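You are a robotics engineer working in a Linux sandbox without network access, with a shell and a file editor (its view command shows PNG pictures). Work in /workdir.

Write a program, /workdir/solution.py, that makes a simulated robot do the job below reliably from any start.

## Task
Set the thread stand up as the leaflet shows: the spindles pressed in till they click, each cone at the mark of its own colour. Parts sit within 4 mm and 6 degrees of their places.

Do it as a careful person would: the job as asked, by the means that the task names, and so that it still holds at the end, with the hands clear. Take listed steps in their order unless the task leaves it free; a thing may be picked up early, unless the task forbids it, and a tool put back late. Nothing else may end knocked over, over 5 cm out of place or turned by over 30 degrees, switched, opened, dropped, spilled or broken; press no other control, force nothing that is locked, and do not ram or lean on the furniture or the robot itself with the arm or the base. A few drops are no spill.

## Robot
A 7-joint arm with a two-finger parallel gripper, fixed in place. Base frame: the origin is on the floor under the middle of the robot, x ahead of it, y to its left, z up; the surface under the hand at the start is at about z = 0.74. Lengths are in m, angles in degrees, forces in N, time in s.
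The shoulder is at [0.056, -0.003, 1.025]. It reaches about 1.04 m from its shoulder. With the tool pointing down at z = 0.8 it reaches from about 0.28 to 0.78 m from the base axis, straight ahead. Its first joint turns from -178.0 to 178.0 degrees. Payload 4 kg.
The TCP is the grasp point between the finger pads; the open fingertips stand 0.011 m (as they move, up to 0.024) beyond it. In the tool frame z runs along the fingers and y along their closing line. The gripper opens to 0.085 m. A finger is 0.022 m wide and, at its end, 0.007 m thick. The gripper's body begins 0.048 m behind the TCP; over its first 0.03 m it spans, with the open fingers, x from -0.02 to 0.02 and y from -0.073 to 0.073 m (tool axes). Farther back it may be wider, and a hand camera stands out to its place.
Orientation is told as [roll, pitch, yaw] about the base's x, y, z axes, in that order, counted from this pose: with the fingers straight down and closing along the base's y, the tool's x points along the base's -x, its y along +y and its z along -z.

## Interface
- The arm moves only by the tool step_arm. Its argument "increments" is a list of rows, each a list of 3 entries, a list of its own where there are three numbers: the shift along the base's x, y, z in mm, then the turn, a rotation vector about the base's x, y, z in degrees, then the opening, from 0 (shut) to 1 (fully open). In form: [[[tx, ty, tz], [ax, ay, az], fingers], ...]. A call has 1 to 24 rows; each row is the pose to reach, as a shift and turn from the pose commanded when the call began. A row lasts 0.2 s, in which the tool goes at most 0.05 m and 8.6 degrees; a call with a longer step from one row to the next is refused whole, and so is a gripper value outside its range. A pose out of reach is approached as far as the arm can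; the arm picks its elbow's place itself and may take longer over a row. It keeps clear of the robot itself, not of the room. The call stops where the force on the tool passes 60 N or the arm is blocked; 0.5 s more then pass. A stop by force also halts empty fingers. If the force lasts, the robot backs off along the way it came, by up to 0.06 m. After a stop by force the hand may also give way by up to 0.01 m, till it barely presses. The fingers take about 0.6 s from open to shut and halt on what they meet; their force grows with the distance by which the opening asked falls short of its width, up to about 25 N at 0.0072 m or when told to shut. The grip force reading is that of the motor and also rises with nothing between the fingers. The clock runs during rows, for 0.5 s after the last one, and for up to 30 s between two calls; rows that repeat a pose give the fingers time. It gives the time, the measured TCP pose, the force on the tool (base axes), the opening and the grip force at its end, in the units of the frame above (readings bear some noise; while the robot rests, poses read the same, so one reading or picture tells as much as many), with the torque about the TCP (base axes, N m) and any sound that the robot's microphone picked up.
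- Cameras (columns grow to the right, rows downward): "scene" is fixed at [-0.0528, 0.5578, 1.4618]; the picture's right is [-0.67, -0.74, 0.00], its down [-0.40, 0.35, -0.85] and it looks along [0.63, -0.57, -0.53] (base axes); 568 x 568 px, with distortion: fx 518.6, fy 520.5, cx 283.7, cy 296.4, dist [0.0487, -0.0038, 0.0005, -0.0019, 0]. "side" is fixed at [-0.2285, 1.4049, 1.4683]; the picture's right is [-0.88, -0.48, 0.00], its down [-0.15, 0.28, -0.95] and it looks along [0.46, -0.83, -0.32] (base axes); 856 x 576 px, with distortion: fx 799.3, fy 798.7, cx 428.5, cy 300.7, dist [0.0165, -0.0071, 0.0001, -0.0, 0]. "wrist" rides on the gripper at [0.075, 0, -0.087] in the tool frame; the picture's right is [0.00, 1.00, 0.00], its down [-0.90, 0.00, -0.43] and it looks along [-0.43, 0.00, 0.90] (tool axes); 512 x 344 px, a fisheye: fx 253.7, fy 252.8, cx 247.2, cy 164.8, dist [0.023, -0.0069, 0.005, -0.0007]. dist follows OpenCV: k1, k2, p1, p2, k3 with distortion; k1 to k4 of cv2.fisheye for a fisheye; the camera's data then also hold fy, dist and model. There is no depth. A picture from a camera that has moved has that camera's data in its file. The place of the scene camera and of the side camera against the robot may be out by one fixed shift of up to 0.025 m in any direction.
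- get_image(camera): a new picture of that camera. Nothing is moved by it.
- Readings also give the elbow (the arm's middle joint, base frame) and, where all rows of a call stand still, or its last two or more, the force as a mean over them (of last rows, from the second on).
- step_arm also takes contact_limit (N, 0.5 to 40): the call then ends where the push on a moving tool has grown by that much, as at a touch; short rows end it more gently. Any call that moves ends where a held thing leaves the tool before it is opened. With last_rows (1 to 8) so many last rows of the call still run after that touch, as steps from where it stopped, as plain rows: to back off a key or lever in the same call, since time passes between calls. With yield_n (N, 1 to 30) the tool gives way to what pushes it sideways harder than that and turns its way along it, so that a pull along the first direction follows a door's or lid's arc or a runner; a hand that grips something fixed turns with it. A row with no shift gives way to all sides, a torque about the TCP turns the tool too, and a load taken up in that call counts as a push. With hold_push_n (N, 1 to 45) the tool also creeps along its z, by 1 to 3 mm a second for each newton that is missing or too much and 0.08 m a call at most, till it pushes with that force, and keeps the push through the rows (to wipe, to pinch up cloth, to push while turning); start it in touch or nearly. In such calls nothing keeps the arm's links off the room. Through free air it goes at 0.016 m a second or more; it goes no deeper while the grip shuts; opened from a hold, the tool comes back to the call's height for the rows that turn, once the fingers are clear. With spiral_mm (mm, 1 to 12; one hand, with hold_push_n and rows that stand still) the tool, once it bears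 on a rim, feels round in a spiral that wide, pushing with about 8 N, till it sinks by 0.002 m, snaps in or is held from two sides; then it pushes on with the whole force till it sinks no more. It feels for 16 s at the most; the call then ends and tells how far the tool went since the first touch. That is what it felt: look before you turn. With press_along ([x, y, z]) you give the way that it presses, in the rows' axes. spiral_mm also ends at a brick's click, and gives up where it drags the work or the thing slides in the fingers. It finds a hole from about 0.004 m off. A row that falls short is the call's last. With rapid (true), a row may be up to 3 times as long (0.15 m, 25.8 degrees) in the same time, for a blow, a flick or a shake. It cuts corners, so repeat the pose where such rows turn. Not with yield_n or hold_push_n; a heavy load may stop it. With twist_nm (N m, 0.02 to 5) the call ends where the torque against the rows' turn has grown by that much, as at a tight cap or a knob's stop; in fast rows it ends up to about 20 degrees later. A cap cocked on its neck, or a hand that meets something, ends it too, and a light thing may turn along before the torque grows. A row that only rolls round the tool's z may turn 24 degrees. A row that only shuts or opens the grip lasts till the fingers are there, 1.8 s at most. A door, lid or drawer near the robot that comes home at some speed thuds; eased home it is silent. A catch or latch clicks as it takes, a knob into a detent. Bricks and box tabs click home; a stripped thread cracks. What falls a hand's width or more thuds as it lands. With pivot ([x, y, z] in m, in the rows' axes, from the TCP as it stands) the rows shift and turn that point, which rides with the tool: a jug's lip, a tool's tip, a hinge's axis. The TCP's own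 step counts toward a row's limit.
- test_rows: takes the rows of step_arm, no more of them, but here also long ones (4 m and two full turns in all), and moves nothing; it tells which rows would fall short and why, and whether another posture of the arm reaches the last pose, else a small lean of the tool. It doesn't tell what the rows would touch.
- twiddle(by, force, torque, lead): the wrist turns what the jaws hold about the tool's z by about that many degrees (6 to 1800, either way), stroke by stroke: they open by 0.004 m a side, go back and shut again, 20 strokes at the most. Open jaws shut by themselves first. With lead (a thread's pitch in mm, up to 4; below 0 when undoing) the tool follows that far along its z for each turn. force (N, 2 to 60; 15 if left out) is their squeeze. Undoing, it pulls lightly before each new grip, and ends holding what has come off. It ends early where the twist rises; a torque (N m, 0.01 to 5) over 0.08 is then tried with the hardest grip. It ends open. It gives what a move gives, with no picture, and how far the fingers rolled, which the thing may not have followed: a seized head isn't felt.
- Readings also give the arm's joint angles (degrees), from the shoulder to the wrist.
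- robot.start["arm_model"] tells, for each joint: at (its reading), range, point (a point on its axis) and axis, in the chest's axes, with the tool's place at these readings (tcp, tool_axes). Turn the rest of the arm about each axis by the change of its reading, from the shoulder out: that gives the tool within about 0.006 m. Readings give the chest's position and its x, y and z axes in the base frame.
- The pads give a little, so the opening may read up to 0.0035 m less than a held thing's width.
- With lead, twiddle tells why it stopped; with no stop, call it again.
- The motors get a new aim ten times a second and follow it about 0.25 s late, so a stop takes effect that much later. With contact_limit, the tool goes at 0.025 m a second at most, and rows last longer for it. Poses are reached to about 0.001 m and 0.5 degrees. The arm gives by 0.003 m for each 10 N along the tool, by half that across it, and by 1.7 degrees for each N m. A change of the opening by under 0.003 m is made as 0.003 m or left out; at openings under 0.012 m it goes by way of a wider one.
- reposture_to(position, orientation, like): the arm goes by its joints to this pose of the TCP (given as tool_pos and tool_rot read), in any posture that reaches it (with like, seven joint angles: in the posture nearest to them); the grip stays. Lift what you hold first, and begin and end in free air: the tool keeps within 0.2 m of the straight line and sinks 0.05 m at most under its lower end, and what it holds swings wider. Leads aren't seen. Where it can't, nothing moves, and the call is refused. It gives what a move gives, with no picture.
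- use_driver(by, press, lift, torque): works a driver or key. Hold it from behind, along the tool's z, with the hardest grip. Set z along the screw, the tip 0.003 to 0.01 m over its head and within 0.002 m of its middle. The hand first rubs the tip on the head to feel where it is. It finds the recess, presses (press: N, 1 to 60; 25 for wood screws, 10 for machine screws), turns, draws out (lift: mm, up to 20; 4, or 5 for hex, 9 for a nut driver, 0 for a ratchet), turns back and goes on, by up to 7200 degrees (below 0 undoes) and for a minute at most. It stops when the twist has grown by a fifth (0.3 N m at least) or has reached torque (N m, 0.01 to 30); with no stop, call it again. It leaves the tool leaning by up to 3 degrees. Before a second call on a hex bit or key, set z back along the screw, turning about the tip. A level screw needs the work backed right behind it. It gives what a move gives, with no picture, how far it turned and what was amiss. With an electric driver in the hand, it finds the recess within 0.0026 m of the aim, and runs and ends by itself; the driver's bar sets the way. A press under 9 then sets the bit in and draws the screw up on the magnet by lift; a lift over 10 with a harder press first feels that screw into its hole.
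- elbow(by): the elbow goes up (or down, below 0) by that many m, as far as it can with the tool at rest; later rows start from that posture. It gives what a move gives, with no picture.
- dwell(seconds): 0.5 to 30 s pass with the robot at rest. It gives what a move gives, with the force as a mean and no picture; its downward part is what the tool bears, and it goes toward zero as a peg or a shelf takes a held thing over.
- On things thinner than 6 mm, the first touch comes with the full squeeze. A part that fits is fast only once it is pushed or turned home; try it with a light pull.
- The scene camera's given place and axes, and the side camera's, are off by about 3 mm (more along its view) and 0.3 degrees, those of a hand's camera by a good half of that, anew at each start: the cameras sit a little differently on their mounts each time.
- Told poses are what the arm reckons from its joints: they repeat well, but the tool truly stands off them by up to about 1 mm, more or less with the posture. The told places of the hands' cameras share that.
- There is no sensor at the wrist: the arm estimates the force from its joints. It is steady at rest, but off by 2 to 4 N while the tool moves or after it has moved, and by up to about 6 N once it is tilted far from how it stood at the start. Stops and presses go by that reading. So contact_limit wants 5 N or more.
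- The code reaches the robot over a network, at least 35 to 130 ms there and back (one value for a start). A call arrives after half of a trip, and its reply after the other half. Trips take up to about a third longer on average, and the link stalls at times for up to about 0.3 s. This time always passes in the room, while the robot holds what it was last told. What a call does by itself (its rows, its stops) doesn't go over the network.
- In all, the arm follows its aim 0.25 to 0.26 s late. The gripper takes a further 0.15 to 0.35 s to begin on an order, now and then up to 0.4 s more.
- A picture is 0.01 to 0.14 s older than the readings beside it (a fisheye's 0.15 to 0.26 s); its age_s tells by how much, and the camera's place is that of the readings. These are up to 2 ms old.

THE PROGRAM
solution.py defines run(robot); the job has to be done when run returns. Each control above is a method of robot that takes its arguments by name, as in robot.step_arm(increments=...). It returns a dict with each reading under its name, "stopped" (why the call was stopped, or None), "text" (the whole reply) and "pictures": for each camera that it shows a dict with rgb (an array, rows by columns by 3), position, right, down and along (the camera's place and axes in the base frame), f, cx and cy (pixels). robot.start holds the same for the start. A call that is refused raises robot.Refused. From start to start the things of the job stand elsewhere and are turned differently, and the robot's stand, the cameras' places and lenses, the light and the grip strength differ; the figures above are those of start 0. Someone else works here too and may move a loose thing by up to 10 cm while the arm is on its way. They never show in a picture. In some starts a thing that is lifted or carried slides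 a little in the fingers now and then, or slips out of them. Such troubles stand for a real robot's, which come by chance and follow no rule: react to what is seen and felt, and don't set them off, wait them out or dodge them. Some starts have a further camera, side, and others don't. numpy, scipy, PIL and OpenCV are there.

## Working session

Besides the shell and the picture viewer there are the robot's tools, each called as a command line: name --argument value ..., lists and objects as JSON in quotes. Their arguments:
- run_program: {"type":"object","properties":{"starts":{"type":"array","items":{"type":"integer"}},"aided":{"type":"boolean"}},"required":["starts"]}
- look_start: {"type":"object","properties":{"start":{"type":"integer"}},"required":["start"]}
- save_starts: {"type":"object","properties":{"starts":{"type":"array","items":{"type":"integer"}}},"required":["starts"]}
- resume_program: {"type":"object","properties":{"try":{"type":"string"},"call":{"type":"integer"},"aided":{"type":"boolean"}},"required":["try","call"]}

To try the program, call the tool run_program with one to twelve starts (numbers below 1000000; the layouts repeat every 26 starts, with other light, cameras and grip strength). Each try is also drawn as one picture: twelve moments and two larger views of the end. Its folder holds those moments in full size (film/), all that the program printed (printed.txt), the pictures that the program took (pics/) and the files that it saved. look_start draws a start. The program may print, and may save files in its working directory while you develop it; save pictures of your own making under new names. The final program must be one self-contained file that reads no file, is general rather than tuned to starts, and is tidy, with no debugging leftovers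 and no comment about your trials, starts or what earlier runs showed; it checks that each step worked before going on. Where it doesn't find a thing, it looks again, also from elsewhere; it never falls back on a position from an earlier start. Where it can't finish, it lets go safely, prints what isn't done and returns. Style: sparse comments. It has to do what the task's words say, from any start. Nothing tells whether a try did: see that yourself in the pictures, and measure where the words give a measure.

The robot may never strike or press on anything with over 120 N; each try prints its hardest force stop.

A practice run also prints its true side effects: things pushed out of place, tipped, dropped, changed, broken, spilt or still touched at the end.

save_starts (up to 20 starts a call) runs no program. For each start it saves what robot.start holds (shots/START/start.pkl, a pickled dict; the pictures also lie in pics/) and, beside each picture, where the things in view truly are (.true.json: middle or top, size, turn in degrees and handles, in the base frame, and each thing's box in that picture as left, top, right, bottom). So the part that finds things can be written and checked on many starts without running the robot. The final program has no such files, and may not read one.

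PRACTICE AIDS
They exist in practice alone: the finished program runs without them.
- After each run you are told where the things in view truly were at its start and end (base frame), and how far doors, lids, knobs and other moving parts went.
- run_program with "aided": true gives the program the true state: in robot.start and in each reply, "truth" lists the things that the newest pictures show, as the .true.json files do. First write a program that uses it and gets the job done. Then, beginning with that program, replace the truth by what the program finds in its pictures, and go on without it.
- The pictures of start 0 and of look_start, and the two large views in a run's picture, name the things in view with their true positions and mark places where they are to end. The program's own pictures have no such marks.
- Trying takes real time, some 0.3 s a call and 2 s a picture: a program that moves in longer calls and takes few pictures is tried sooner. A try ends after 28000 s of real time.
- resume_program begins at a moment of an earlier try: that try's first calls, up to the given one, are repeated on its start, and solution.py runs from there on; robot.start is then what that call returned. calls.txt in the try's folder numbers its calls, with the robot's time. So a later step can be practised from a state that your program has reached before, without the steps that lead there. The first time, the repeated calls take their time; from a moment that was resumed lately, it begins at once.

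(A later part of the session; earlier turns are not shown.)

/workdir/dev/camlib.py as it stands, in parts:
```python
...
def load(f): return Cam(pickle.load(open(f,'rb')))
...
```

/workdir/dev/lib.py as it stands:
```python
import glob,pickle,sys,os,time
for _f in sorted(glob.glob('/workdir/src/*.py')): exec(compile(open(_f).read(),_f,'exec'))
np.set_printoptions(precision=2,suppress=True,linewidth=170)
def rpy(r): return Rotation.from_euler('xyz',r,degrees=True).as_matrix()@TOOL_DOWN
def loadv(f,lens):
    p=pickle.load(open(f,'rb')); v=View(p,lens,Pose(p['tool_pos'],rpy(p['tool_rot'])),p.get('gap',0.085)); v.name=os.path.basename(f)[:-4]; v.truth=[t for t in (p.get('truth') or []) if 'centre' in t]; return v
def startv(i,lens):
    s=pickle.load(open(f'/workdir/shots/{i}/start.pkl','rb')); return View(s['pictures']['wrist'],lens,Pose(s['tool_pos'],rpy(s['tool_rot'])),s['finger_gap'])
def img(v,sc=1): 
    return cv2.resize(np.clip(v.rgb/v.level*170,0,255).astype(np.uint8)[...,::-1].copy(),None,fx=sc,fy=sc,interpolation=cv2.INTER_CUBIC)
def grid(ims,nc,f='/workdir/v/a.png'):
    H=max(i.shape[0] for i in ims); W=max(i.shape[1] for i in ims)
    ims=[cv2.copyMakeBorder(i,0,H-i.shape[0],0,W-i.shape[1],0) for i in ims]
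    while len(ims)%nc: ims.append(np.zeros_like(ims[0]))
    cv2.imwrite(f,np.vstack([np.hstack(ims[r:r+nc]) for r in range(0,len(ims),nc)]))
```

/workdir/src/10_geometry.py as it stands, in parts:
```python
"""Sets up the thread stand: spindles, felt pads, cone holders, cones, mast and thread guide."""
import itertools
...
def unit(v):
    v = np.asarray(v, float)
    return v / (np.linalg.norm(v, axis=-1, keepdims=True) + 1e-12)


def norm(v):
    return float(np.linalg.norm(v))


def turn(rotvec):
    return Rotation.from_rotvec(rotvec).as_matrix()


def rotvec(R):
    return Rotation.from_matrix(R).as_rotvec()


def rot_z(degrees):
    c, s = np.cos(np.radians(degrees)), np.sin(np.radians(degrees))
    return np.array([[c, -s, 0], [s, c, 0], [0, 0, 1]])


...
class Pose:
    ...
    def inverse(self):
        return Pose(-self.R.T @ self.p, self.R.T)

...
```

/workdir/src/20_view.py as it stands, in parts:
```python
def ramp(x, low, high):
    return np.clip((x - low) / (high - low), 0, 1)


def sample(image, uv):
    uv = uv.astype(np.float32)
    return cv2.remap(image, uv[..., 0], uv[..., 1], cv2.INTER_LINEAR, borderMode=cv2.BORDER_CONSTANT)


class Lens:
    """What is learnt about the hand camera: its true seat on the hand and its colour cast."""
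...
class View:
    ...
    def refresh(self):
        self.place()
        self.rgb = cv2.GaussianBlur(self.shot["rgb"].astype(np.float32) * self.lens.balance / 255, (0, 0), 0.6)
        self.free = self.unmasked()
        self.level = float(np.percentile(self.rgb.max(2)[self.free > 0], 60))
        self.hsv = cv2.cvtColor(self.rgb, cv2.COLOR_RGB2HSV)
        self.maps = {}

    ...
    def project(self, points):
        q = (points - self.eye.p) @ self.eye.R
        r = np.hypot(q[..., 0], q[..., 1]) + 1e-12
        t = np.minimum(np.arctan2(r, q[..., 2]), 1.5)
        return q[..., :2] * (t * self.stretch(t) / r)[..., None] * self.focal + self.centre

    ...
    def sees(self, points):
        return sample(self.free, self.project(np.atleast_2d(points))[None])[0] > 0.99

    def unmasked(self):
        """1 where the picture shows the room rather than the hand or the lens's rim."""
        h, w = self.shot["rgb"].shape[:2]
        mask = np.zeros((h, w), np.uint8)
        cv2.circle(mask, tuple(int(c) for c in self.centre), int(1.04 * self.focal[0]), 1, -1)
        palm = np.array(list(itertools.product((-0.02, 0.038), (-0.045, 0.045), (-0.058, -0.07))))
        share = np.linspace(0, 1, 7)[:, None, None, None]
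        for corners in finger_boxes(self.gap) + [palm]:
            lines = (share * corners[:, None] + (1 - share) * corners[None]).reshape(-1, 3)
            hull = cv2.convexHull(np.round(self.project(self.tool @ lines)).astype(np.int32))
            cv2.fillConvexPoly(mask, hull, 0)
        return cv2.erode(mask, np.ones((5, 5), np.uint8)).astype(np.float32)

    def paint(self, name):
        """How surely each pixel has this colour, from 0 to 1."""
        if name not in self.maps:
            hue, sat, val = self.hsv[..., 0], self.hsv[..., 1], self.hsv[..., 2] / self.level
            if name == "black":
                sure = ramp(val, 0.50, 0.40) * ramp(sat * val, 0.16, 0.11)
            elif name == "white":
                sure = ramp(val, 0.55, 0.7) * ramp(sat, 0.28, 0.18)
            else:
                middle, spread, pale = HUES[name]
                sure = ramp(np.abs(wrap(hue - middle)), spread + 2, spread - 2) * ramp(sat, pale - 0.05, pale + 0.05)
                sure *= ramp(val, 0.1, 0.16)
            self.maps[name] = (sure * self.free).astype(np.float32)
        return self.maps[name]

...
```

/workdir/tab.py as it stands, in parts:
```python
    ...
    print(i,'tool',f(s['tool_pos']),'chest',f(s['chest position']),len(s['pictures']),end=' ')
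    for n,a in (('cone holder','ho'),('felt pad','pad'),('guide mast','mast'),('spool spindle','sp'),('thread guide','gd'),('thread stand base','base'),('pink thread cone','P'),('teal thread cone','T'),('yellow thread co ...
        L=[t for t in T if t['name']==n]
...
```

View /workdir/v/a.png

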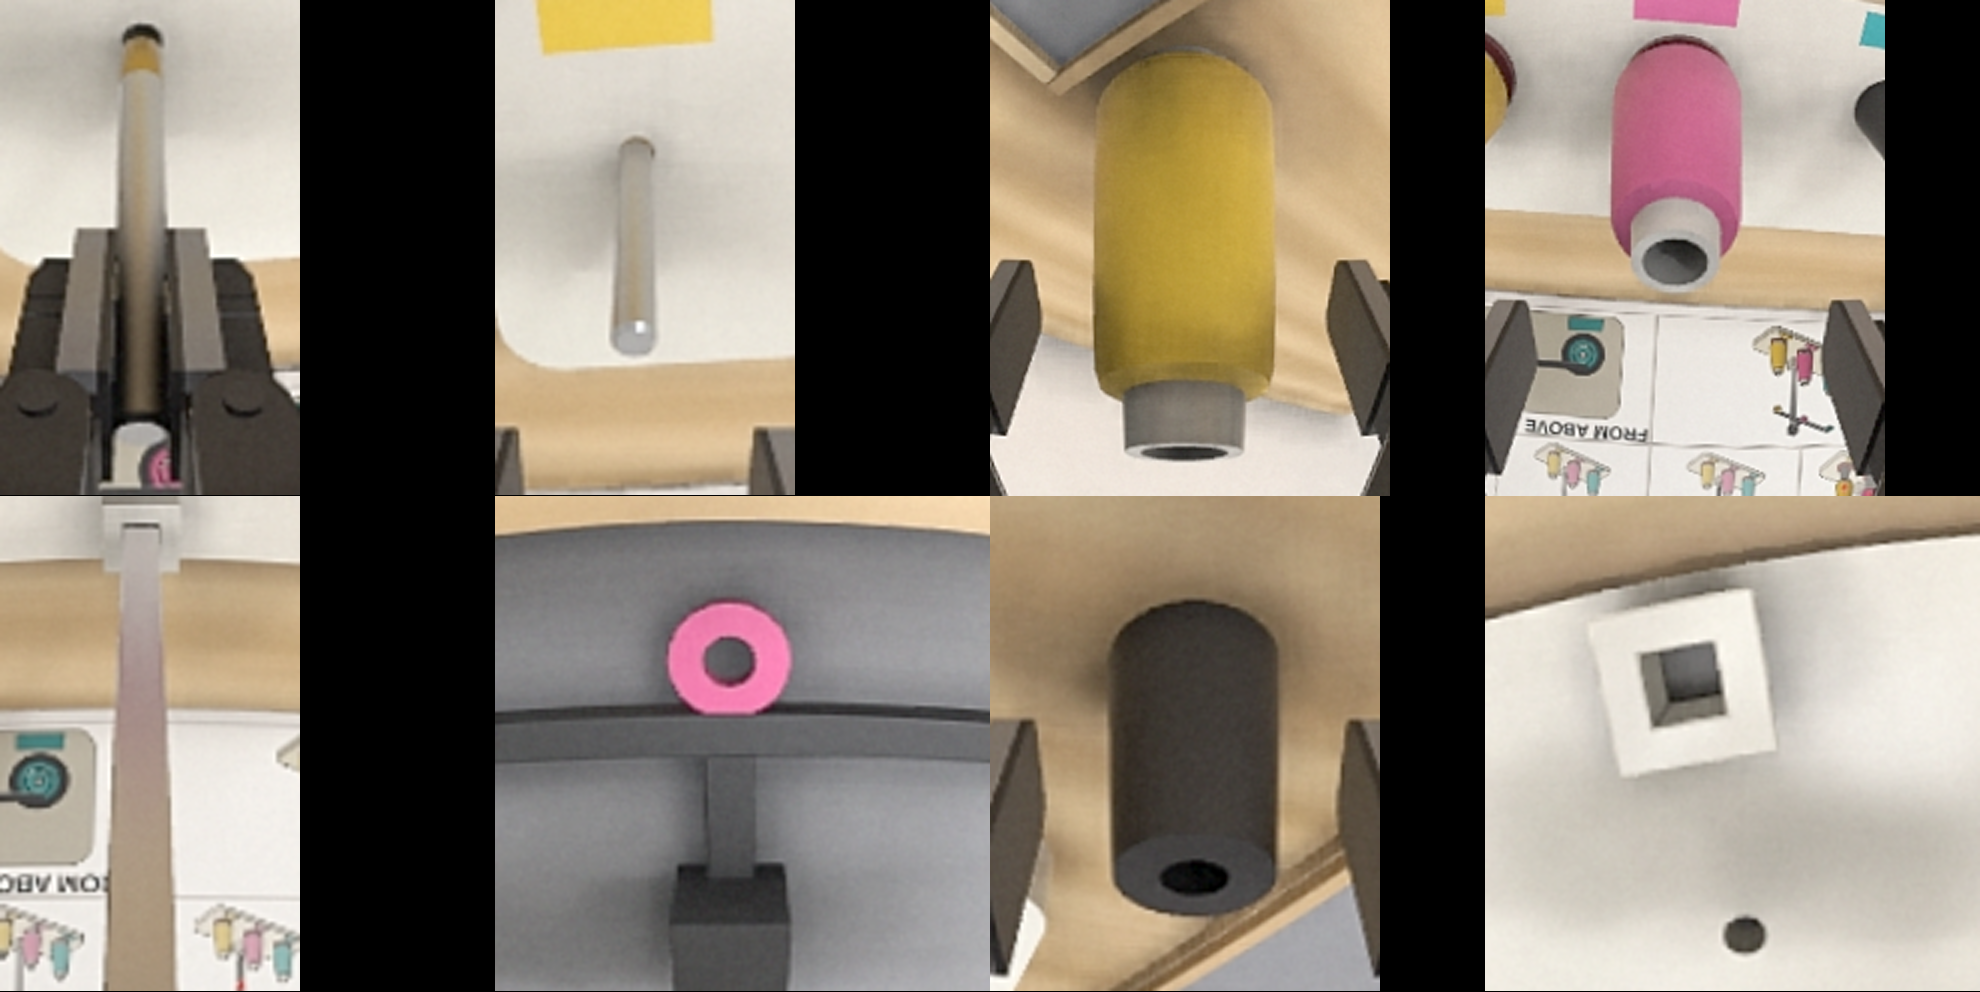

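```bash
cd /workdir && cat > src/30_shapes.py <<'E'


class Solid:
    """A box with rounded corners, a cylinder or a frustum that stands along z."""

    def __init__(self, paint, z, radius=0.0, half=(0.0, 0.0), at=(0.0, 0.0), hollow=False, rims=(True, True)):
        self.paint, self.z, self.hollow, self.rims = paint, z, hollow, rims
        self.radius = np.broadcast_to(radius, 2).astype(float)
        self.half, self.at = np.array(half, float), np.array(at, float)

    def distance(self, points):
        low, high = self.z
        z = points[..., 2]
        q = np.abs(points[..., :2] - self.at) - self.half
        side = np.linalg.norm(np.maximum(q, 0), axis=-1) + np.minimum(q.max(-1), 0) - np.interp(z, self.z, self.radius)
        end = np.maximum(low - z, z - high) - (0.001 if self.hollow else 0)
        return np.hypot(np.maximum(side, 0), np.maximum(end, 0)) + np.minimum(np.maximum(side, end), 0)

    def ring(self, end):
        r = self.radius[end]
        arc = np.linspace(0, 90, 1 if r == 0 else 7) if self.half.any() else np.arange(0, 90, 7.5)
        corners = [self.half * sign + r * rot_z(90 * k + a)[:2, 0]
                   for k, sign in enumerate(((1, 1), (-1, 1), (-1, -1), (1, -1))) for a in arc]
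        return np.column_stack([corners + self.at, np.full(len(corners), self.z[end])])

    def edges(self):
        """Rows of point, stretch of edge, the normals of the two faces that meet there, and whether it is sharp."""
        rings = self.ring(0), self.ring(1)
        walls = unit(np.cross(np.roll(rings[0], -1, 0) - rings[0], rings[1] - rings[0])) * (-1 if self.hollow else 1)
        lines = [(a, b, wall, cap, True) for ring, cap, shown in zip(rings, (-UP, UP), self.rims) if shown
                 for a, b, wall in zip(ring, np.roll(ring, -1, 0), walls)]
        if self.z[1] - self.z[0] > 0.004 and not self.hollow:
            lines += [(a, b, one, other, one @ other < 0.5) for a, b, one, other in zip(*rings, walls, np.roll(walls, 1, 0))]
        rows = []
        for a, b, one, other, sharp in lines:
            n = int(np.clip(norm(b - a) / 0.003, 1, 40))
            rows += [np.r_[a + (b - a) * (i + 0.5) / n, (b - a) / n, one, other, sharp] for i in range(n)]
        return np.array(rows)


def patch(paint, z, radius=0.0, half=(0.0, 0.0), at=(0.0, 0.0)):
    """A mark or a blind hole on an upper face."""
    return Solid(paint, (z - 1e-4, z), radius, half, at, rims=(False, True))


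class Shape:
    def __init__(self, *solids):
        self.solids = solids
        edges = [solid.edges() for solid in solids]
        self.paints = np.repeat([solid.paint for solid in solids], [len(e) for e in edges])
        self.edges = np.vstack(edges)
        self.height = max(solid.z[1] for solid in solids)
        self.middle = np.array([0, 0, self.height / 2])
        self.size = np.linalg.norm(self.edges[:, :3] - self.middle, axis=1).max()
        _, spread = np.unique(np.round(self.edges[:, :3] / 0.008), axis=0, return_index=True)
        self.skin = self.edges[spread, :3]

    def distance(self, points):
        d = np.min([s.distance(points) for s in self.solids if not s.hollow], axis=0)
        return np.max([d] + [-s.distance(points) for s in self.solids if s.hollow], axis=0)

    def hides(self, points, eye):
        """Whether this shape stands between the points and the eye, all in its own frame."""
        ways = unit(eye - points)
        nearest = ((self.middle - points) * ways).sum(1)
        near = np.linalg.norm(points + ways * nearest[:, None] - self.middle, axis=1) < self.size
        steps = np.maximum(nearest[near] - self.size, 0)[:, None] + np.geomspace(0.001, min(2 * self.size, 0.2), 24)
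        near[near] = (self.distance(points[near, None] + ways[near, None] * steps[..., None]) < -0.0003).any(1)
        return near


COLOURS = ("yellow", "pink", "teal")
PLATE = 0.02
SLOTS = (-0.1, 0.0, 0.1)
MARK_X, SOCKET_X, SOCKET_TOP = -0.039, 0.0595, 0.047
EYE_X, EYE_Z = -0.06, 0.016

DIMS = dict(
    base=dict(px=0.0145, pa=0.065, pb=0.15, pr=0.02, mx=-0.039, ma=0.0078, mb=0.022, hr=0.00475, sx=0.0595, sb=0.014, sh=0.00635, st=0.047, sl=0.1),
    spindle=dict(r0=0.003, r1=0.0045, z1=0.004, z2=0.014, z3=0.092, r3=0.003),
    pad=dict(r=0.0248, h=0.00515, t=0.006),
    holder=dict(r0=0.016, r1=0.0115, h=0.005),
    cone=dict(z0=0.003, r0=0.027, z1=0.089, r1=0.0205, z2=0.094, r2=0.017, r3=0.0145, r4=0.0135, h=0.0105),
    mast=dict(a=0.006),
    guide=dict(a=0.012, sw=0.004, sz0=0.012, sz1=0.022, bx=-0.046, ba=0.004, bb=0.104, bz0=0.012, bz1=0.022, ex=-0.06, ez0=0.014, ez1=0.02, er=0.011, eh=0.0045))


def make(kind, colour="pink", **changes):
    from types import SimpleNamespace
    d = SimpleNamespace(**{**DIMS[kind], **changes})
    if kind == "base":
        return Shape(Solid("white", (0.003, PLATE), d.pr, (d.pa - d.pr, d.pb - d.pr), (d.px, 0), rims=(False, True)),
                     Solid("any", (PLATE, d.st), half=(d.sb, d.sb), at=(d.sx, 0), rims=(False, True)),
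                     patch("dark", d.st, half=(d.sh, d.sh), at=(d.sx, 0)),
                     *[patch("dark", PLATE, d.hr, at=(0, y * d.sl)) for y in (-1, 0, 1)],
                     *[patch("vivid", PLATE, half=(d.ma, d.mb), at=(d.mx, y * d.sl)) for y in (-1, 0, 1)])
    if kind == "spindle":
        return Shape(Solid("brass", (0, d.z1), (d.r0, d.r1), rims=(True, False)), Solid("brass", (d.z1, d.z2), d.r1, rims=(False, True)),
                     Solid("any", (d.z2, d.z3), d.r1, rims=(False, True)), Solid("any", (d.z3, 0.094), (d.r1, d.r3), rims=(False, True)))
    if kind == "pad":
        return Shape(Solid("red", (0, d.t), d.r), Solid("red", (0, d.t), d.h, hollow=True))
    if kind == "holder":
        return Shape(Solid("black", (0, 0.045), (d.r0, d.r1)), patch("dark", 0.045, d.h))
    if kind == "cone":
        return Shape(Solid(colour, (d.z0, d.z1), (d.r0, d.r1)), Solid(colour, (d.z1, d.z2), (d.r1, d.r2), rims=(False, True)),
                     Solid("any", (d.z2, 0.108), (d.r3, d.r4)), patch("dark", 0.108, d.h))
    if kind == "mast":
        return Shape(Solid("any", (0, 0.25), half=(d.a, d.a)))
    if kind == "guide":
        return Shape(Solid("black", (0, 0.024), half=(d.a, d.a)),
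                     Solid("black", (d.sz0, d.sz1), half=((-d.bx - d.a) / 2, d.sw), at=((d.bx - d.a) / 2, 0)),
                     Solid("black", (d.bz0, d.bz1), half=(d.ba, d.bb), at=(d.bx, 0)),
                     *[Solid(c, (d.ez0, d.ez1), r, at=(d.ex, y), hollow=r < 0.008) for c, y in zip(COLOURS, SLOTS) for r in (d.er, d.eh)])
E
cat > src/40_fitting.py <<'E'


def outline(shape, pose, view, screens=()):
    """Visible edge points of a shape: places, pixels, outward picture normals, lengths in pixels and paints."""
    eye = pose.inverse() @ view.eye.p
    points, run, one, other, sharp = np.split(shape.edges, [3, 6, 9, 12], axis=1)
    facing = ((eye - points) * one).sum(1) > 0, ((eye - points) * other).sum(1) > 0
    rim = facing[0] != facing[1]
    i = np.flatnonzero(rim | (facing[0] & (sharp[:, 0] > 0)))
    i = i[view.sees(pose @ points[i])] if len(i) else i
    i = i[~shape.hides(points[i], eye)]
    for screen, place in screens:
        i = i[~screen.hides((place.inverse() @ pose) @ points[i], place.inverse() @ view.eye.p)]
    places = pose @ points[i]
    uv = view.project(places)
    along = view.project(pose @ (points[i] + run[i] / 10)) - uv
    across = unit(along)[:, ::-1] * (1, -1)
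    outward = view.project(pose @ (points[i] + 1e-4 * (one[i] + other[i]))) - uv
    across *= np.where((across * outward).sum(1) < 0, -1, 1)[:, None]
    flat = np.isin(shape.paints[i], ("dark", "vivid"))
    return places, uv, across, 10 * np.linalg.norm(along, axis=1), np.where(rim[i] | flat, shape.paints[i], "crease")


def find_edges(view, uv, across, paints, reach, keep=4):
    """The strongest colour steps along each normal that suit the paint: offsets in pixels and strengths."""
    steps = np.arange(-reach - 3, reach + 3.1, 0.5)
    lines = uv[:, None] + steps[:, None] * across[:, None]
    along = across[:, None, ::-1] * (1, -1)
    colour = sum(sample(view.rgb, lines + a * along) for a in (-1.2, 0, 1.2)) / 3
    grey = colour.mean(-1) + 0.2 * view.level
    step = np.linalg.norm(colour[:, 7:-3] - colour[:, 3:-7], axis=-1)
    peak = (step[:, 1:-1] >= step[:, :-2]) & (step[:, 1:-1] > step[:, 2:])
    at = steps[6:-6] + 0.25 * (step[:, 2:] - step[:, :-2]) / np.maximum(2 * step[:, 1:-1] - step[:, 2:] - step[:, :-2], 1e-6)
    contrast = (step[:, 1:-1] / grey[:, 6:-6]) ** 2
    strength = peak * contrast / (contrast + 0.1 ** 2) * (sample(view.free, lines)[:, 6:-6] > 0.99)
    inner, outer = np.s_[:, 2:-10], np.s_[:, 10:-2]
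    for paint in set(paints) - {"any", "crease"}:
        i = paints == paint
        if paint == "dark":
            strength[i] *= ramp(grey[i][outer] / grey[i][inner], 1.0, 1.15)
        else:
            sure = sample(view.paint(paint), lines[i])
            strength[i] *= 0.05 + 0.95 * np.clip(1.5 * (sure[inner] - 0.9 * sure[outer]), 0, 1)
    order = np.argsort(-strength * np.exp(-0.5 * (steps[6:-6] / reach) ** 2), axis=1)[:, :keep]
    return np.take_along_axis(at, order, 1), np.take_along_axis(strength, order, 1)


def best_shift(slope, at, strength, weight, prior, blur):
    """The change of the unknowns, in standard deviations, that lays most of the outline on edges."""
    def match(u, width):
        miss = at - (u @ slope.T)[..., None]
        return miss, strength * np.exp(-0.5 * (miss / width) ** 2)

    def merit(u, width):
        return np.log1p(match(u, width)[1].max(-1) / 0.1) @ weight - 0.5 * ((u + prior) ** 2).sum(1)

    u = np.zeros((1, len(prior)))
    if blur > 2:
        tries = np.vstack([u, np.random.default_rng(0).normal(size=(300, len(prior)))])
        u = np.vstack([u, tries[np.argsort(-merit(tries, blur))[:12]]])
    for width in np.geomspace(blur, 1, 9):
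        miss, like = match(u, width)
        share = like / (like.sum(-1, keepdims=True) + 0.1) * weight[:, None] / width ** 2
        stiffness = (share.sum(-1)[:, None] * slope.T) @ slope + np.eye(len(prior))
        u = u + np.linalg.solve(stiffness, ((share * miss).sum(-1) @ slope - u - prior)[..., None])[..., 0]
    u = u[np.argmax(merit(u, 1))]
    return u, match(u, 1.3)[1].max(-1)


class Fit:
    """The pose of a shape that best suits the edges in some views, and the share of its outline that they bear out."""

    def __init__(self, shape, guess, views, shift, tilt, axes=np.eye(3), pivot=None, screens=(), lens=None, rounds=3):
        self.pose, self.support, self.length, self.by_view = guess, 0.0, 0.0, [0.0] * len(views)
        pivot = guess @ shape.middle if pivot is None else pivot
        spread = np.r_[np.broadcast_to(shift, 3), np.radians(np.broadcast_to(tilt, 3))]
        if lens:
            spread, mount = np.r_[spread, [0.003] * 3, [0.005] * 3], lens.mount.copy()
        u = np.zeros(len(spread))
        for number in range(rounds):
            rows = [self.measure(shape, view, screens, spread, axes, pivot + axes @ (u * spread)[:3], number) for view in views]
            if not any(rows):
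                self.support = 0.0
                return
            slope, at, strength, length = (np.concatenate(column) for column in zip(*filter(None, rows)))
            blur = np.clip(np.median(np.linalg.norm(slope, axis=1)) / 3, 2.01, 5) if number == 0 else 2
            change, agree = best_shift(slope, at, strength, length / 10, u, blur)
            u += change
            R = turn(axes @ (u * spread)[3:6])
            self.pose = Pose(pivot + axes @ (u * spread)[:3] + R @ (guess.p - pivot), R @ guess.R)
            if lens:
                lens.mount = mount + (u * spread)[6:]
                for view in views:
                    view.place()
        self.length = float(length.sum())
        self.support = float(agree @ length / (self.length + 10))
        owner = np.repeat(range(len(views)), [len(row[0]) if row else 0 for row in rows])
        self.by_view = np.bincount(owner, agree * length, len(views)) / (np.bincount(owner, length, len(views)) + 10)

    def measure(self, shape, view, screens, spread, axes, pivot, number):
        places, uv, across, length, paints = outline(shape, self.pose, view, screens)
        if len(places) < 3:
            return None
        pull = np.stack([((view.project(places + 1e-4 * e) - uv) * across).sum(1) for e in np.eye(3)], 1) / 1e-4
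        slope = np.hstack([pull @ axes, np.cross(places - pivot, pull) @ axes,
                           -pull @ view.eye.R, -np.cross(places - view.eye.p, pull) @ view.eye.R])[:, :len(spread)] * spread
        reach = np.clip(2.5 * np.linalg.norm(slope, axis=1).max(), 4, 40 if number == 0 else 8 if number == 1 else 4)
        at, strength = find_edges(view, uv, across, paints, round(reach))
        noise = np.hypot(0.5, 0.00025 * np.linalg.norm(pull, axis=1))[:, None]
        return slope / noise, at / noise, strength, np.minimum(length, 8) * np.where(paints == "crease", 0.4, 1)
E
python - <<'E'
import re
f='/workdir/src/20_view.py'; s=open(f).read()
s=s.replace('''            elif name == "white":''','''            elif name == "vivid":
                sure = ramp(sat, 0.25, 0.4)
            elif name == "white":''')
s=s.replace("int(1.04 * self.focal[0])","int(1.08 * self.focal[0])").replace("(-0.02, 0.038)","(-0.02, 0.022)")
open(f,'w').write(s)
E
cat >> dev/lib.py <<'E'
def draw(v,items,sc=2,crop=None,screens=()):
    im=img(v,sc); U=[]
    for sh,po in items:
        P,uv,ac,ln,pa=outline(sh,po,v,screens); U.append(uv)
        for q,p in zip(uv,pa): cv2.circle(im,tuple(np.round(((q+0.5)*sc-0.5)*16).astype(int)),12,(255,0,0) if p=='crease' else (0,255,0),-1,cv2.LINE_AA,4)
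    if crop:
        U=np.vstack(U); c=((U.min(0)+U.max(0))/2*sc).astype(int) if len(U) else np.array([256,172])*sc; w,h=crop
        x=int(np.clip(c[0]-w//2,0,im.shape[1]-w)); y=int(np.clip(c[1]-h//2,0,im.shape[0]-h)); im=im[y:y+h,x:x+w].copy()
    cv2.putText(im,getattr(v,'name',''),(3,14),0,0.5,(0,0,255),1)
    return im
def lens_for(st):
    L=Lens(); d=pickle.load(open('/workdir/dev/lens.pk','rb'))[st]; L.mount,L.balance=d[0].copy(),d[1].copy(); return L,Pose(*d[2])
NAMES={'spool spindle':'spindle','felt pad':'pad','cone holder':'holder','guide mast':'mast','thread guide':'guide','pink thread cone':'cone','teal thread cone':'cone','yellow thread cone':'cone'}
HEIGHT=dict(spindle=.094,pad=.006,holder=.045,mast=.25,guide=.024,cone=.108)
def tpose(t):
    k=NAMES[t['name']]; R=rot_z(t.get('yaw',0)+90); p=np.array(t['centre'],float)-[0,0,HEIGHT[k]/2]
    if k=='guide': p=p+R@[0.0285,0,0]
    return Pose(p,R)
STARTS=(0,1,2,3,4,5,9,14)
E
cat > dev/t2.py <<'E'
from lib import *
B=make('base'); out={}; ims=[]
for st in STARTS:
    L=Lens(); V=[loadv(f'/workdir/runs/007_start{st}/{n}.pkl',L) for n in ('cal0','cal1','cal2','cal3','cal4','sv1','sv2')]
    t=[t for v in V for t in v.truth if 'base' in t['name']][0]
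    g=Pose([t['centre'][0]-0.0145,t['centre'][1],0.74]); t0=time.time()
    v=V[0]; c=np.median(sample(v.rgb,v.project(g@np.array([[[x,y,PLATE] for x in np.linspace(-.02,.04,7) for y in np.linspace(-.13,.13,27)]])))[0],0)
    L.balance=(c.mean()/c).astype(np.float32)
    for v in V: v.refresh()
    f=Fit(B,g,V,(0.004,0.004,0.002),(0.2,0.2,2),lens=L,rounds=4)
    print(st,np.r_[L.mount[:3]*1e3,np.degrees(L.mount[3:])],(f.pose.p-g.p)*1e3,np.degrees(rotvec(f.pose.R)),round(f.support,2),f.by_view,L.balance,round(time.time()-t0,1))
    out[st]=(L.mount,L.balance,(f.pose.p,f.pose.R))
    if st in (1,3): ims+=[draw(V[i],[(B,f.pose)],1.8) for i in (1,3)]
pickle.dump(out,open('lens.pk','wb')); grid(ims,2)
E
cd dev && python t2.py
```

```text
0 [-3.36  0.1   2.63 -0.18  0.08  0.04] [ 0.26  0.73 -0.69] [-0.01  0.38 -0.02] 0.84 [0.87 0.8  0.8  0.79 0.87 0.87 0.88] [0.9  0.98 1.16] 0.6
1 [ 0.48 -0.74  4.01  0.18 -0.01  0.04] [ 0.08 -0.11 -0.79] [-0.07  0.46 -0.13] 0.82 [0.86 0.84 0.66 0.82 0.84 0.81 0.86] [0.96 0.99 1.06] 0.5
2 [-0.1   1.56 -0.02 -0.01  0.01  0.02] [-0.41 -0.21  0.25] [0.03 0.39 0.05] 0.82 [0.83 0.81 0.79 0.8  0.82 0.83 0.85] [0.94 0.98 1.09] 0.5
3 [ 1.47 -1.06  1.21 -0.18  0.08  0.11] [ 0.48  0.19 -0.47] [-0.07  0.39 -0.03] 0.81 [0.79 0.81 0.79 0.8  0.83 0.78 0.84] [0.88 0.99 1.18] 0.5
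4 [ 0.32 -3.39  3.33 -0.07  0.25 -0.17] [-1.    0.46 -3.14] [-0.03  0.58  0.15] 0.82 [0.87 0.82 0.73 0.78 0.84 0.83 0.86] [0.91 0.98 1.14] 0.5
5 [-0.97  0.67  2.35 -0.12  0.04 -0.28] [ 1.48  0.41 -1.8 ] [0.06 0.16 0.04] 0.81 [0.84 0.78 0.75 0.77 0.84 0.81 0.86] [0.91 0.98 1.14] 0.5
9 [-0.9  -1.96  3.15  0.02  0.01  0.12] [-0.02 -0.01 -3.82] [-0.05  0.32  0.21] 0.79 [0.84 0.77 0.82 0.7  0.76 0.8  0.81] [0.93 0.98 1.11] 0.5
14 [ 0.44  0.15  3.51 -0.06 -0.15  0.23] [-0.1  -0.84 -0.78] [-0.04  0.42  0.01] 0.83 [0.85 0.83 0.8  0.8  0.85 0.81 0.86] [0.94 0.98 1.09] 0.5
```

View /workdir/v/a.png

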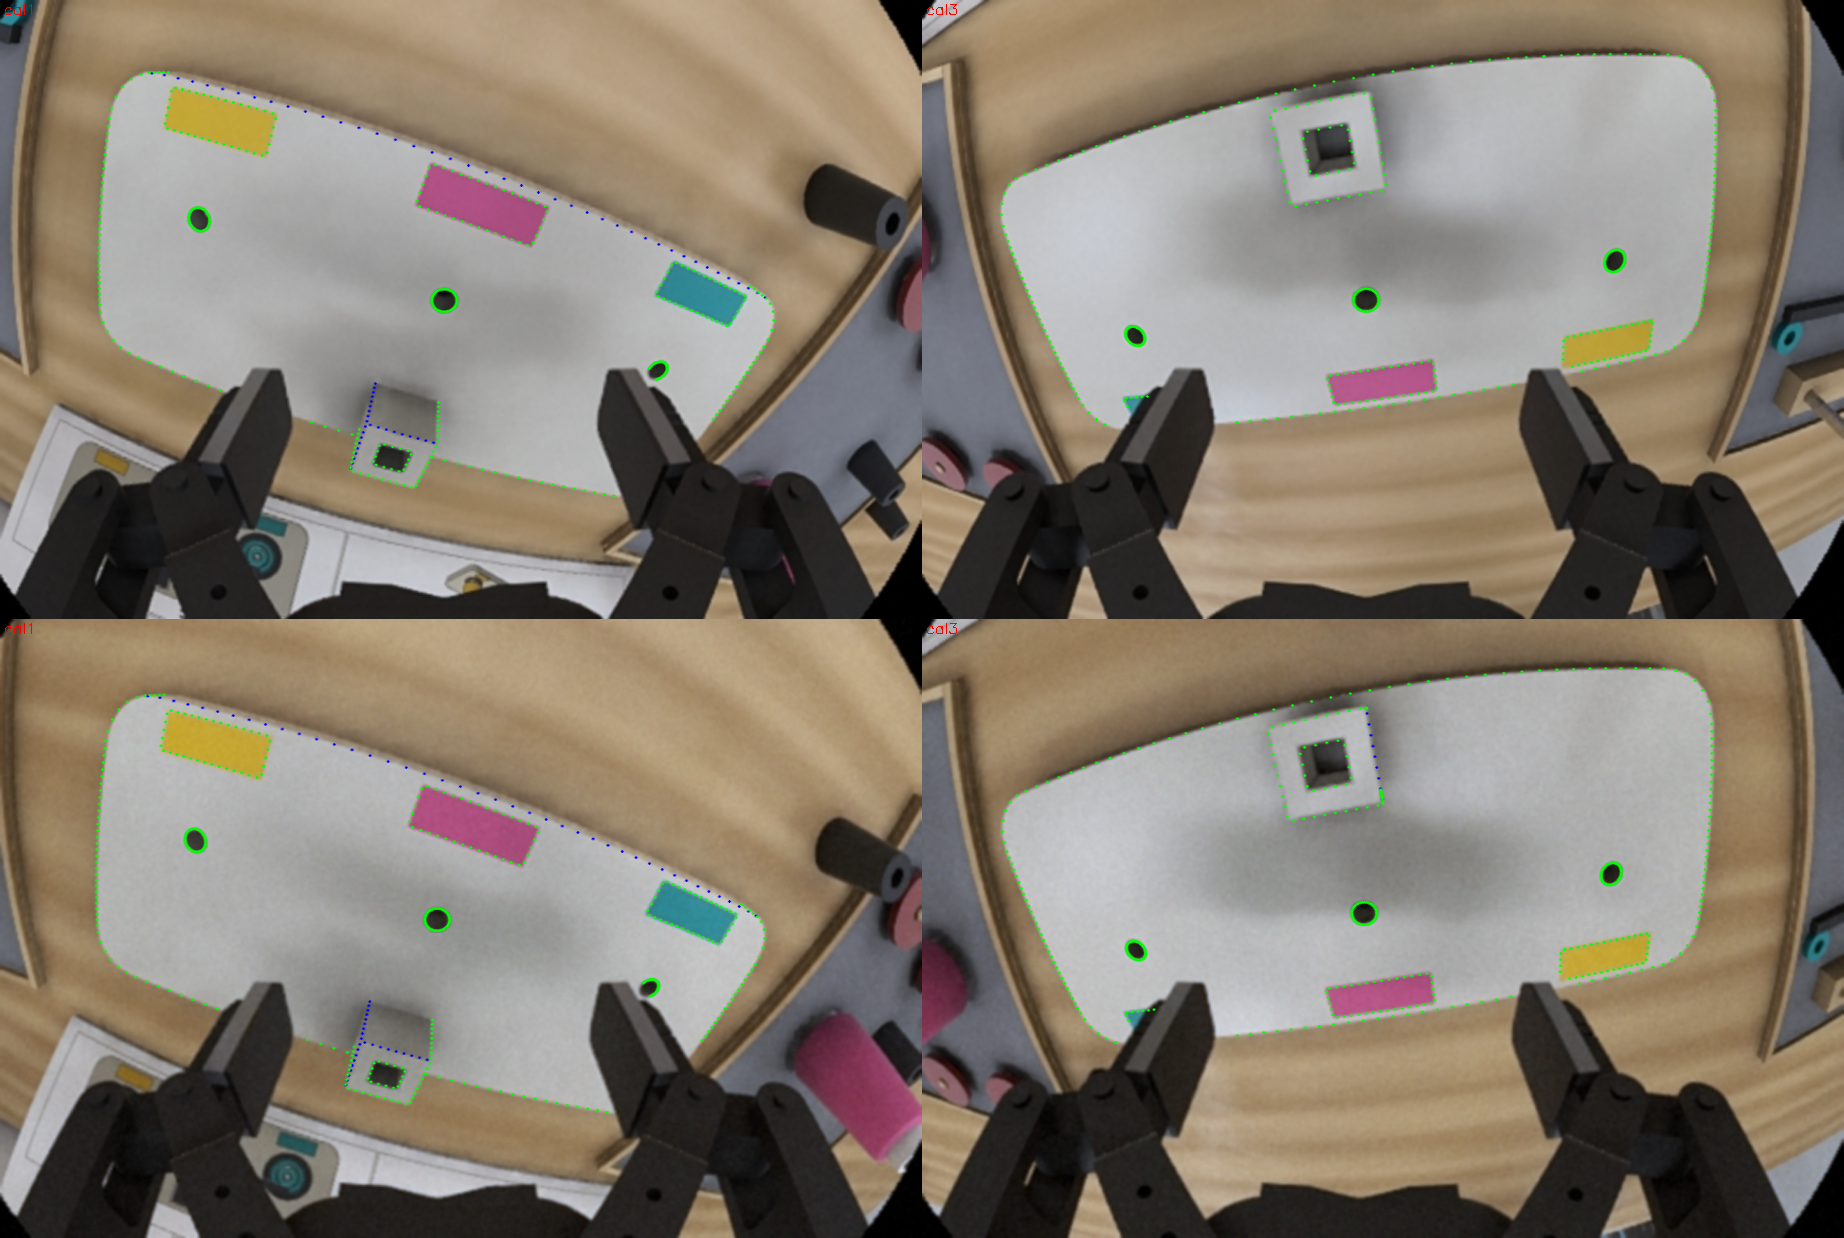

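```bash
cd /workdir && cat > dev/dims.py <<'E'
from lib import *
from scipy.spatial import cKDTree
def dim_step(kind,cases,keys,shift,tilt,uselens=False,pri=0.001):
    """cases: [colour,pose,views,lens]"""
    Hs=np.eye(len(keys))/pri**2; bs=np.zeros(len(keys)); sup=[]; cache={}
    for c in cases:
        col,g,V,L=c[:4]
        if col not in cache:
            sh=make(kind,col); dE=[]
            for k in keys:
                for e in (1e-7,-1e-7):
                    o=make(kind,col,**{k:DIMS[kind][k]+e}).edges
                    if len(o)==len(sh.edges): dE.append((o[:,:3]-sh.edges[:,:3])/e); break
            cache[col]=sh,np.array(dE),cKDTree(sh.edges[:,:3])
        sh,dE,tree=cache[col]
        f=Fit(sh,g,V,shift,tilt,lens=L if uselens else None); sup.append(f.support); c[4:]=[f]
        if f.support<0.3: continue
        A=[];r=[];w=[]
        for v in V:
            P,uv,ac,ln,pa=outline(sh,f.pose,v)
            if len(P)<3: continue
            idx=tree.query(f.pose.inverse()@P)[1]
            pull=np.stack([((v.project(P+1e-4*e)-uv)*ac).sum(1) for e in np.eye(3)],1)/1e-4
            at,s=find_edges(v,uv,ac,pa,5); like=s*np.exp(-.5*(at/1.8)**2); j=like.argmax(1); a=np.arange(len(j))
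            J=[np.einsum('kmi,mi->mk',dE[:,idx]@f.pose.R.T,pull),pull,np.cross(P-f.pose.p,pull)]
            if uselens: J+=[-pull@v.eye.R,-np.cross(P-v.eye.p,pull)@v.eye.R]
            A.append(np.hstack(J)); r.append(at[a,j]); w.append(like[a,j]/(like[a,j]+.1)*np.minimum(ln,8)/10*np.where(pa=='crease',.4,1)/(0.25+(0.00025*np.linalg.norm(pull,axis=1))**2))
        A=np.vstack(A); r=np.concatenate(r); w=np.concatenate(w); n=len(keys)
        sp=np.r_[np.broadcast_to(shift,3),np.radians(np.broadcast_to(tilt,3))]; 
        if uselens: sp=np.r_[sp,[.003]*3,[.005]*3]
        x0=np.zeros(len(sp)); x0[:3]=f.pose.p-g.p; x0[3:6]=rotvec(f.pose.R@g.R.T)
        H=(A.T*w)@A; b=(A.T*w)@r; H[n:,n:]+=np.diag(1/sp**2); b[n:]-=x0/sp**2
        K=H[:n,n:]@np.linalg.inv(H[n:,n:]); Hs+=H[:n,:n]-K@H[n:,:n]; bs+=b[:n]-K@b[n:]
    d=np.linalg.solve(Hs,bs)
    for k,x in zip(keys,d): DIMS[kind][k]+=x
    print(kind,'sup',np.round(np.percentile(sup,[0,20,50,100]),2),' '.join(f'{k}={DIMS[kind][k]*1e3:.2f}' for k in keys))
E
cat > dev/t3.py <<'E'
from dims import *
cases=[]
for st in STARTS:
    L,b=lens_for(st); V=[loadv(f'/workdir/runs/007_start{st}/{n}.pkl',L) for n in ('cal0','cal1','cal2','cal3','cal4','sv1','sv2')+(('00_0e','00_0d') if st not in(0,9) else ())]
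    cases.append(['pink',Pose([b.p[0],b.p[1],.74],rot_z(b.yaw)),V,L])
for st in (0,1):
    L,b=lens_for(st); V=[loadv(f,L) for f in sorted(glob.glob(f'/workdir/runs/004_start{st}/c??.pkl'))]
    cases.append(['pink',Pose([b.p[0],b.p[1],.74],rot_z(b.yaw)),V,L])
for it in range(4): dim_step('base',cases,list(DIMS['base']),(.002,.002,.0005),(.1,.1,1),True)
out=pickle.load(open('lens.pk','rb'))
for st,c in zip(STARTS+(0,1),cases):
    L=c[3]; f=c[4]; print(st,np.r_[L.mount[:3]*1e3,np.degrees(L.mount[3:])],f.pose.p*1e3,np.degrees(rotvec(f.pose.R)),round(f.support,2))
for st,c in zip(STARTS,cases): out[st]=(c[3].mount,c[3].balance,(c[4].pose.p,c[4].pose.R))
pickle.dump(out,open('lens.pk','wb'))
E
cd dev && python t3.py
```

```text
base sup [0.77 0.79 0.81 0.84] px=13.95 pa=64.86 pb=149.65 pr=20.28 mx=-38.89 ma=7.98 mb=21.99 hr=4.54 sx=59.79 sb=13.71 sh=6.38 st=46.75 sl=99.86
base sup [0.82 0.84 0.86 0.9 ] px=13.93 pa=64.85 pb=149.64 pr=20.25 mx=-38.89 ma=7.98 mb=21.99 hr=4.54 sx=59.80 sb=13.67 sh=6.37 st=46.76 sl=99.86
base sup [0.82 0.84 0.86 0.9 ] px=13.93 pa=64.85 pb=149.63 pr=20.25 mx=-38.89 ma=7.98 mb=21.99 hr=4.54 sx=59.81 sb=13.67 sh=6.37 st=46.77 sl=99.86
base sup [0.82 0.84 0.86 0.9 ] px=13.93 pa=64.85 pb=149.63 pr=20.25 mx=-38.89 ma=7.98 mb=21.99 hr=4.54 sx=59.80 sb=13.67 sh=6.37 st=46.77 sl=99.86
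0 [-3.5   0.31  2.53 -0.19  0.1   0.04] [ 614.07 -149.27  739.89] [-0.01 -0.   -0.03] 0.9
1 [ 0.31 -0.57  3.97  0.16  0.02  0.06] [ 613.87 -150.06  739.66] [-0.07  0.1  -0.13] 0.86
2 [-0.19  1.45  0.77  0.01  0.03 -0.  ] [ 613.36 -100.23  739.84] [ 0.03 -0.01  0.07] 0.87
3 [ 1.55 -0.58  0.34 -0.21  0.06  0.19] [614.25 -99.89 740.94] [-0.02 -0.01 -0.1 ] 0.85
4 [ 0.52 -2.06  0.27 -0.16  0.19 -0.05] [612.8    0.46 740.68] [-0.02  0.15  0.02] 0.85
5 [-1.03  1.16  1.47 -0.16  0.04 -0.26] [615.24 -99.6  739.68] [ 0.08 -0.16  0.02] 0.86
9 [-0.92 -1.04  0.83 -0.06  0.01  0.12] [ 663.68 -100.03  739.05] [0.  0.  0.2] 0.83
14 [ 0.37  0.54  2.76 -0.1  -0.12  0.2 ] [613.67  -0.93 740.5 ] [-0.    0.01  0.05] 0.87
0 [-3.66  0.1   2.28 -0.24  0.16 -0.18] [ 614.03 -149.29  740.1 ] [ 0.03 -0.01  0.23] 0.85
1 [ 0.15 -0.63  3.63  0.17  0.08 -0.2 ] [ 613.97 -150.03  740.17] [-0.09  0.06  0.17] 0.82
```

```bash
cd /workdir && python - <<'E'
f='/workdir/src/30_shapes.py'; s=open(f).read()
s=s.replace("base=dict(px=0.0145, pa=0.065, pb=0.15, pr=0.02, mx=-0.039, ma=0.0078, mb=0.022, hr=0.00475, sx=0.0595, sb=0.014, sh=0.00635, st=0.047, sl=0.1)","base=dict(px=0.014, pa=0.0649, pb=0.1498, pr=0.02, mx=-0.039, ma=0.008, mb=0.022, hr=0.00455, sx=0.06, sb=0.0137, sh=0.0064, st=0.047, sl=0.1)").replace("-0.039, 0.0595, 0.047","-0.039, 0.06, 0.047")
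open(f,'w').write(s)
E
cat >> dev/lib.py <<'E'
KINDS=['spindle']*3+['pad']*3+['holder']*3+['cone']*3+['mast','guide']
def grasp_cases(kind,sts=STARTS,tags='abc'):
    for st in sts:
        L,b=lens_for(st)
        for f in sorted(glob.glob(f'/workdir/runs/007_start{st}/??_?c.pkl')):
            n=int(os.path.basename(f)[:2])
            if KINDS[n]!=kind: continue
            V=[loadv(f[:-5]+t+'.pkl',L) for t in tags]; c=loadv(f,L); 
            T=[t for t in c.truth if NAMES.get(t['name'])==kind]
            if not T: continue
            t=min(T,key=lambda t:norm(np.array(t['centre'])[:2]-c.tool.p[:2]))
            if t.get('tilt',0)>3: continue
            for v in V: v.name=f'{st}/'+v.name
            yield [t['name'].split()[0] if kind=='cone' else 'pink',tpose(t),V,L]
E
cat > dev/t4.py <<'E'
from dims import *
ims=[]
for kind,keys in (('spindle',['r1','z3','r3']),('pad',['r','h','t']),('holder',['r0','r1','h']),('cone',list(DIMS['cone'])),('mast',['a']),('guide',list(DIMS['guide']))):
    if len(sys.argv)>1 and kind not in sys.argv: continue
    cases=list(grasp_cases(kind))
    for it in range(4 if kind in('cone','guide') else 2): dim_step(kind,cases,keys,(.002,.002,.0007),(.5,.5,2),pri=0.002)
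    E=np.array([(c[4].pose@[0,0,HEIGHT[kind]/2]-c[1]@[0,0,HEIGHT[kind]/2])*1e3 for c in cases]); print('  n',len(E),'err mean',E.mean(0),'sd',E.std(0),'max',np.abs(E).max(0))
    c=cases[len(cases)//5]
    ims+=[draw(v,[(make(kind,c[0]),c[4].pose)],3,(450,450)) for v in c[2][1:]]
grid(ims,4)
E
cd dev && time python t4.py
```

```text
spindle sup [0.5  0.54 0.55 0.6 ] r1=4.42 z3=92.38 r3=3.23
spindle sup [0.51 0.55 0.56 0.61] r1=4.40 z3=92.58 r3=3.33
  n 24 err mean [0.16 0.26 0.04] sd [0.78 0.69 0.51] max [1.89 1.37 0.85]
pad sup [0.6  0.67 0.69 0.74] r=24.82 h=5.18 t=5.92
pad sup [0.59 0.67 0.69 0.74] r=24.82 h=5.19 t=5.91
  n 36 err mean [-0.14  0.34  0.31] sd [0.64 0.64 0.66] max [1.41 1.72 1.39]
holder sup [0.64 0.75 0.81 0.87] r0=15.67 r1=11.89 h=4.87
holder sup [0.7  0.76 0.86 0.91] r0=15.65 r1=11.90 h=4.87
  n 24 err mean [-0.37  0.31  0.54] sd [0.71 0.68 0.72] max [1.67 1.49 1.95]
cone sup [0.23 0.26 0.33 0.37] z0=10.07 r0=27.32 z1=89.32 r1=19.85 z2=94.18 r2=16.86 r3=13.66 r4=12.92 h=9.58
cone sup [0.28 0.32 0.45 0.53] z0=11.78 r0=27.16 z1=89.95 r1=19.57 z2=94.33 r2=17.43 r3=12.94 r4=12.15 h=8.92
cone sup [0.35 0.45 0.59 0.68] z0=13.06 r0=26.94 z1=90.14 r1=19.46 z2=94.46 r2=17.93 r3=12.63 r4=12.04 h=8.83
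cone sup [0.36 0.46 0.6  0.71] z0=13.58 r0=26.86 z1=90.19 r1=19.41 z2=94.62 r2=18.06 r3=12.51 r4=12.04 h=8.83
  n 24 err mean [ 0.1   0.38 -0.37] sd [0.64 0.56 0.77] max [1.36 1.36 1.86]
mast sup [0.57 0.59 0.63 0.69] a=5.85
mast sup [0.58 0.6  0.65 0.7 ] a=5.81
  n 8 err mean [ 0.29 -0.07 -0.11] sd [0.93 0.49 0.6 ] max [2.12 1.04 1.11]
guide sup [0.23 0.25 0.31 0.42] a=12.23 sw=4.35 sz0=6.25 sz1=20.31 bx=-46.22 ba=4.11 bb=105.57 bz0=10.01 bz1=18.76 ex=-60.22 ez0=11.28 ez1=17.74 er=10.66 eh=4.68
guide sup [0.23 0.4  0.42 0.6 ] a=12.24 sw=4.56 sz0=2.23 sz1=18.18 bx=-46.04 ba=4.30 bb=106.48 bz0=7.46 bz1=14.97 ex=-60.13 ez0=7.94 ez1=14.24 er=10.61 eh=4.80
guide sup [0.45 0.5  0.52 0.62] a=12.12 sw=4.64 sz0=1.68 sz1=16.38 bx=-45.53 ba=4.34 bb=105.38 bz0=5.03 bz1=12.20 ex=-59.63 ez0=5.09 ez1=11.11 er=10.74 eh=4.79
guide sup [0.48 0.52 0.54 0.65] a=11.86 sw=4.66 sz0=0.02 sz1=14.99 bx=-44.77 ba=4.35 bb=105.18 bz0=2.49 bz1=9.66 ex=-58.95 ez0=2.65 ez1=8.64 er=10.77 eh=4.80
  n 8 err mean [ 0.58  0.35 -2.38] sd [0.69 0.4  0.95] max [1.87 0.92 3.85]
real	0m34.606s
user	0m54.406s
sys	0m1.170s
```

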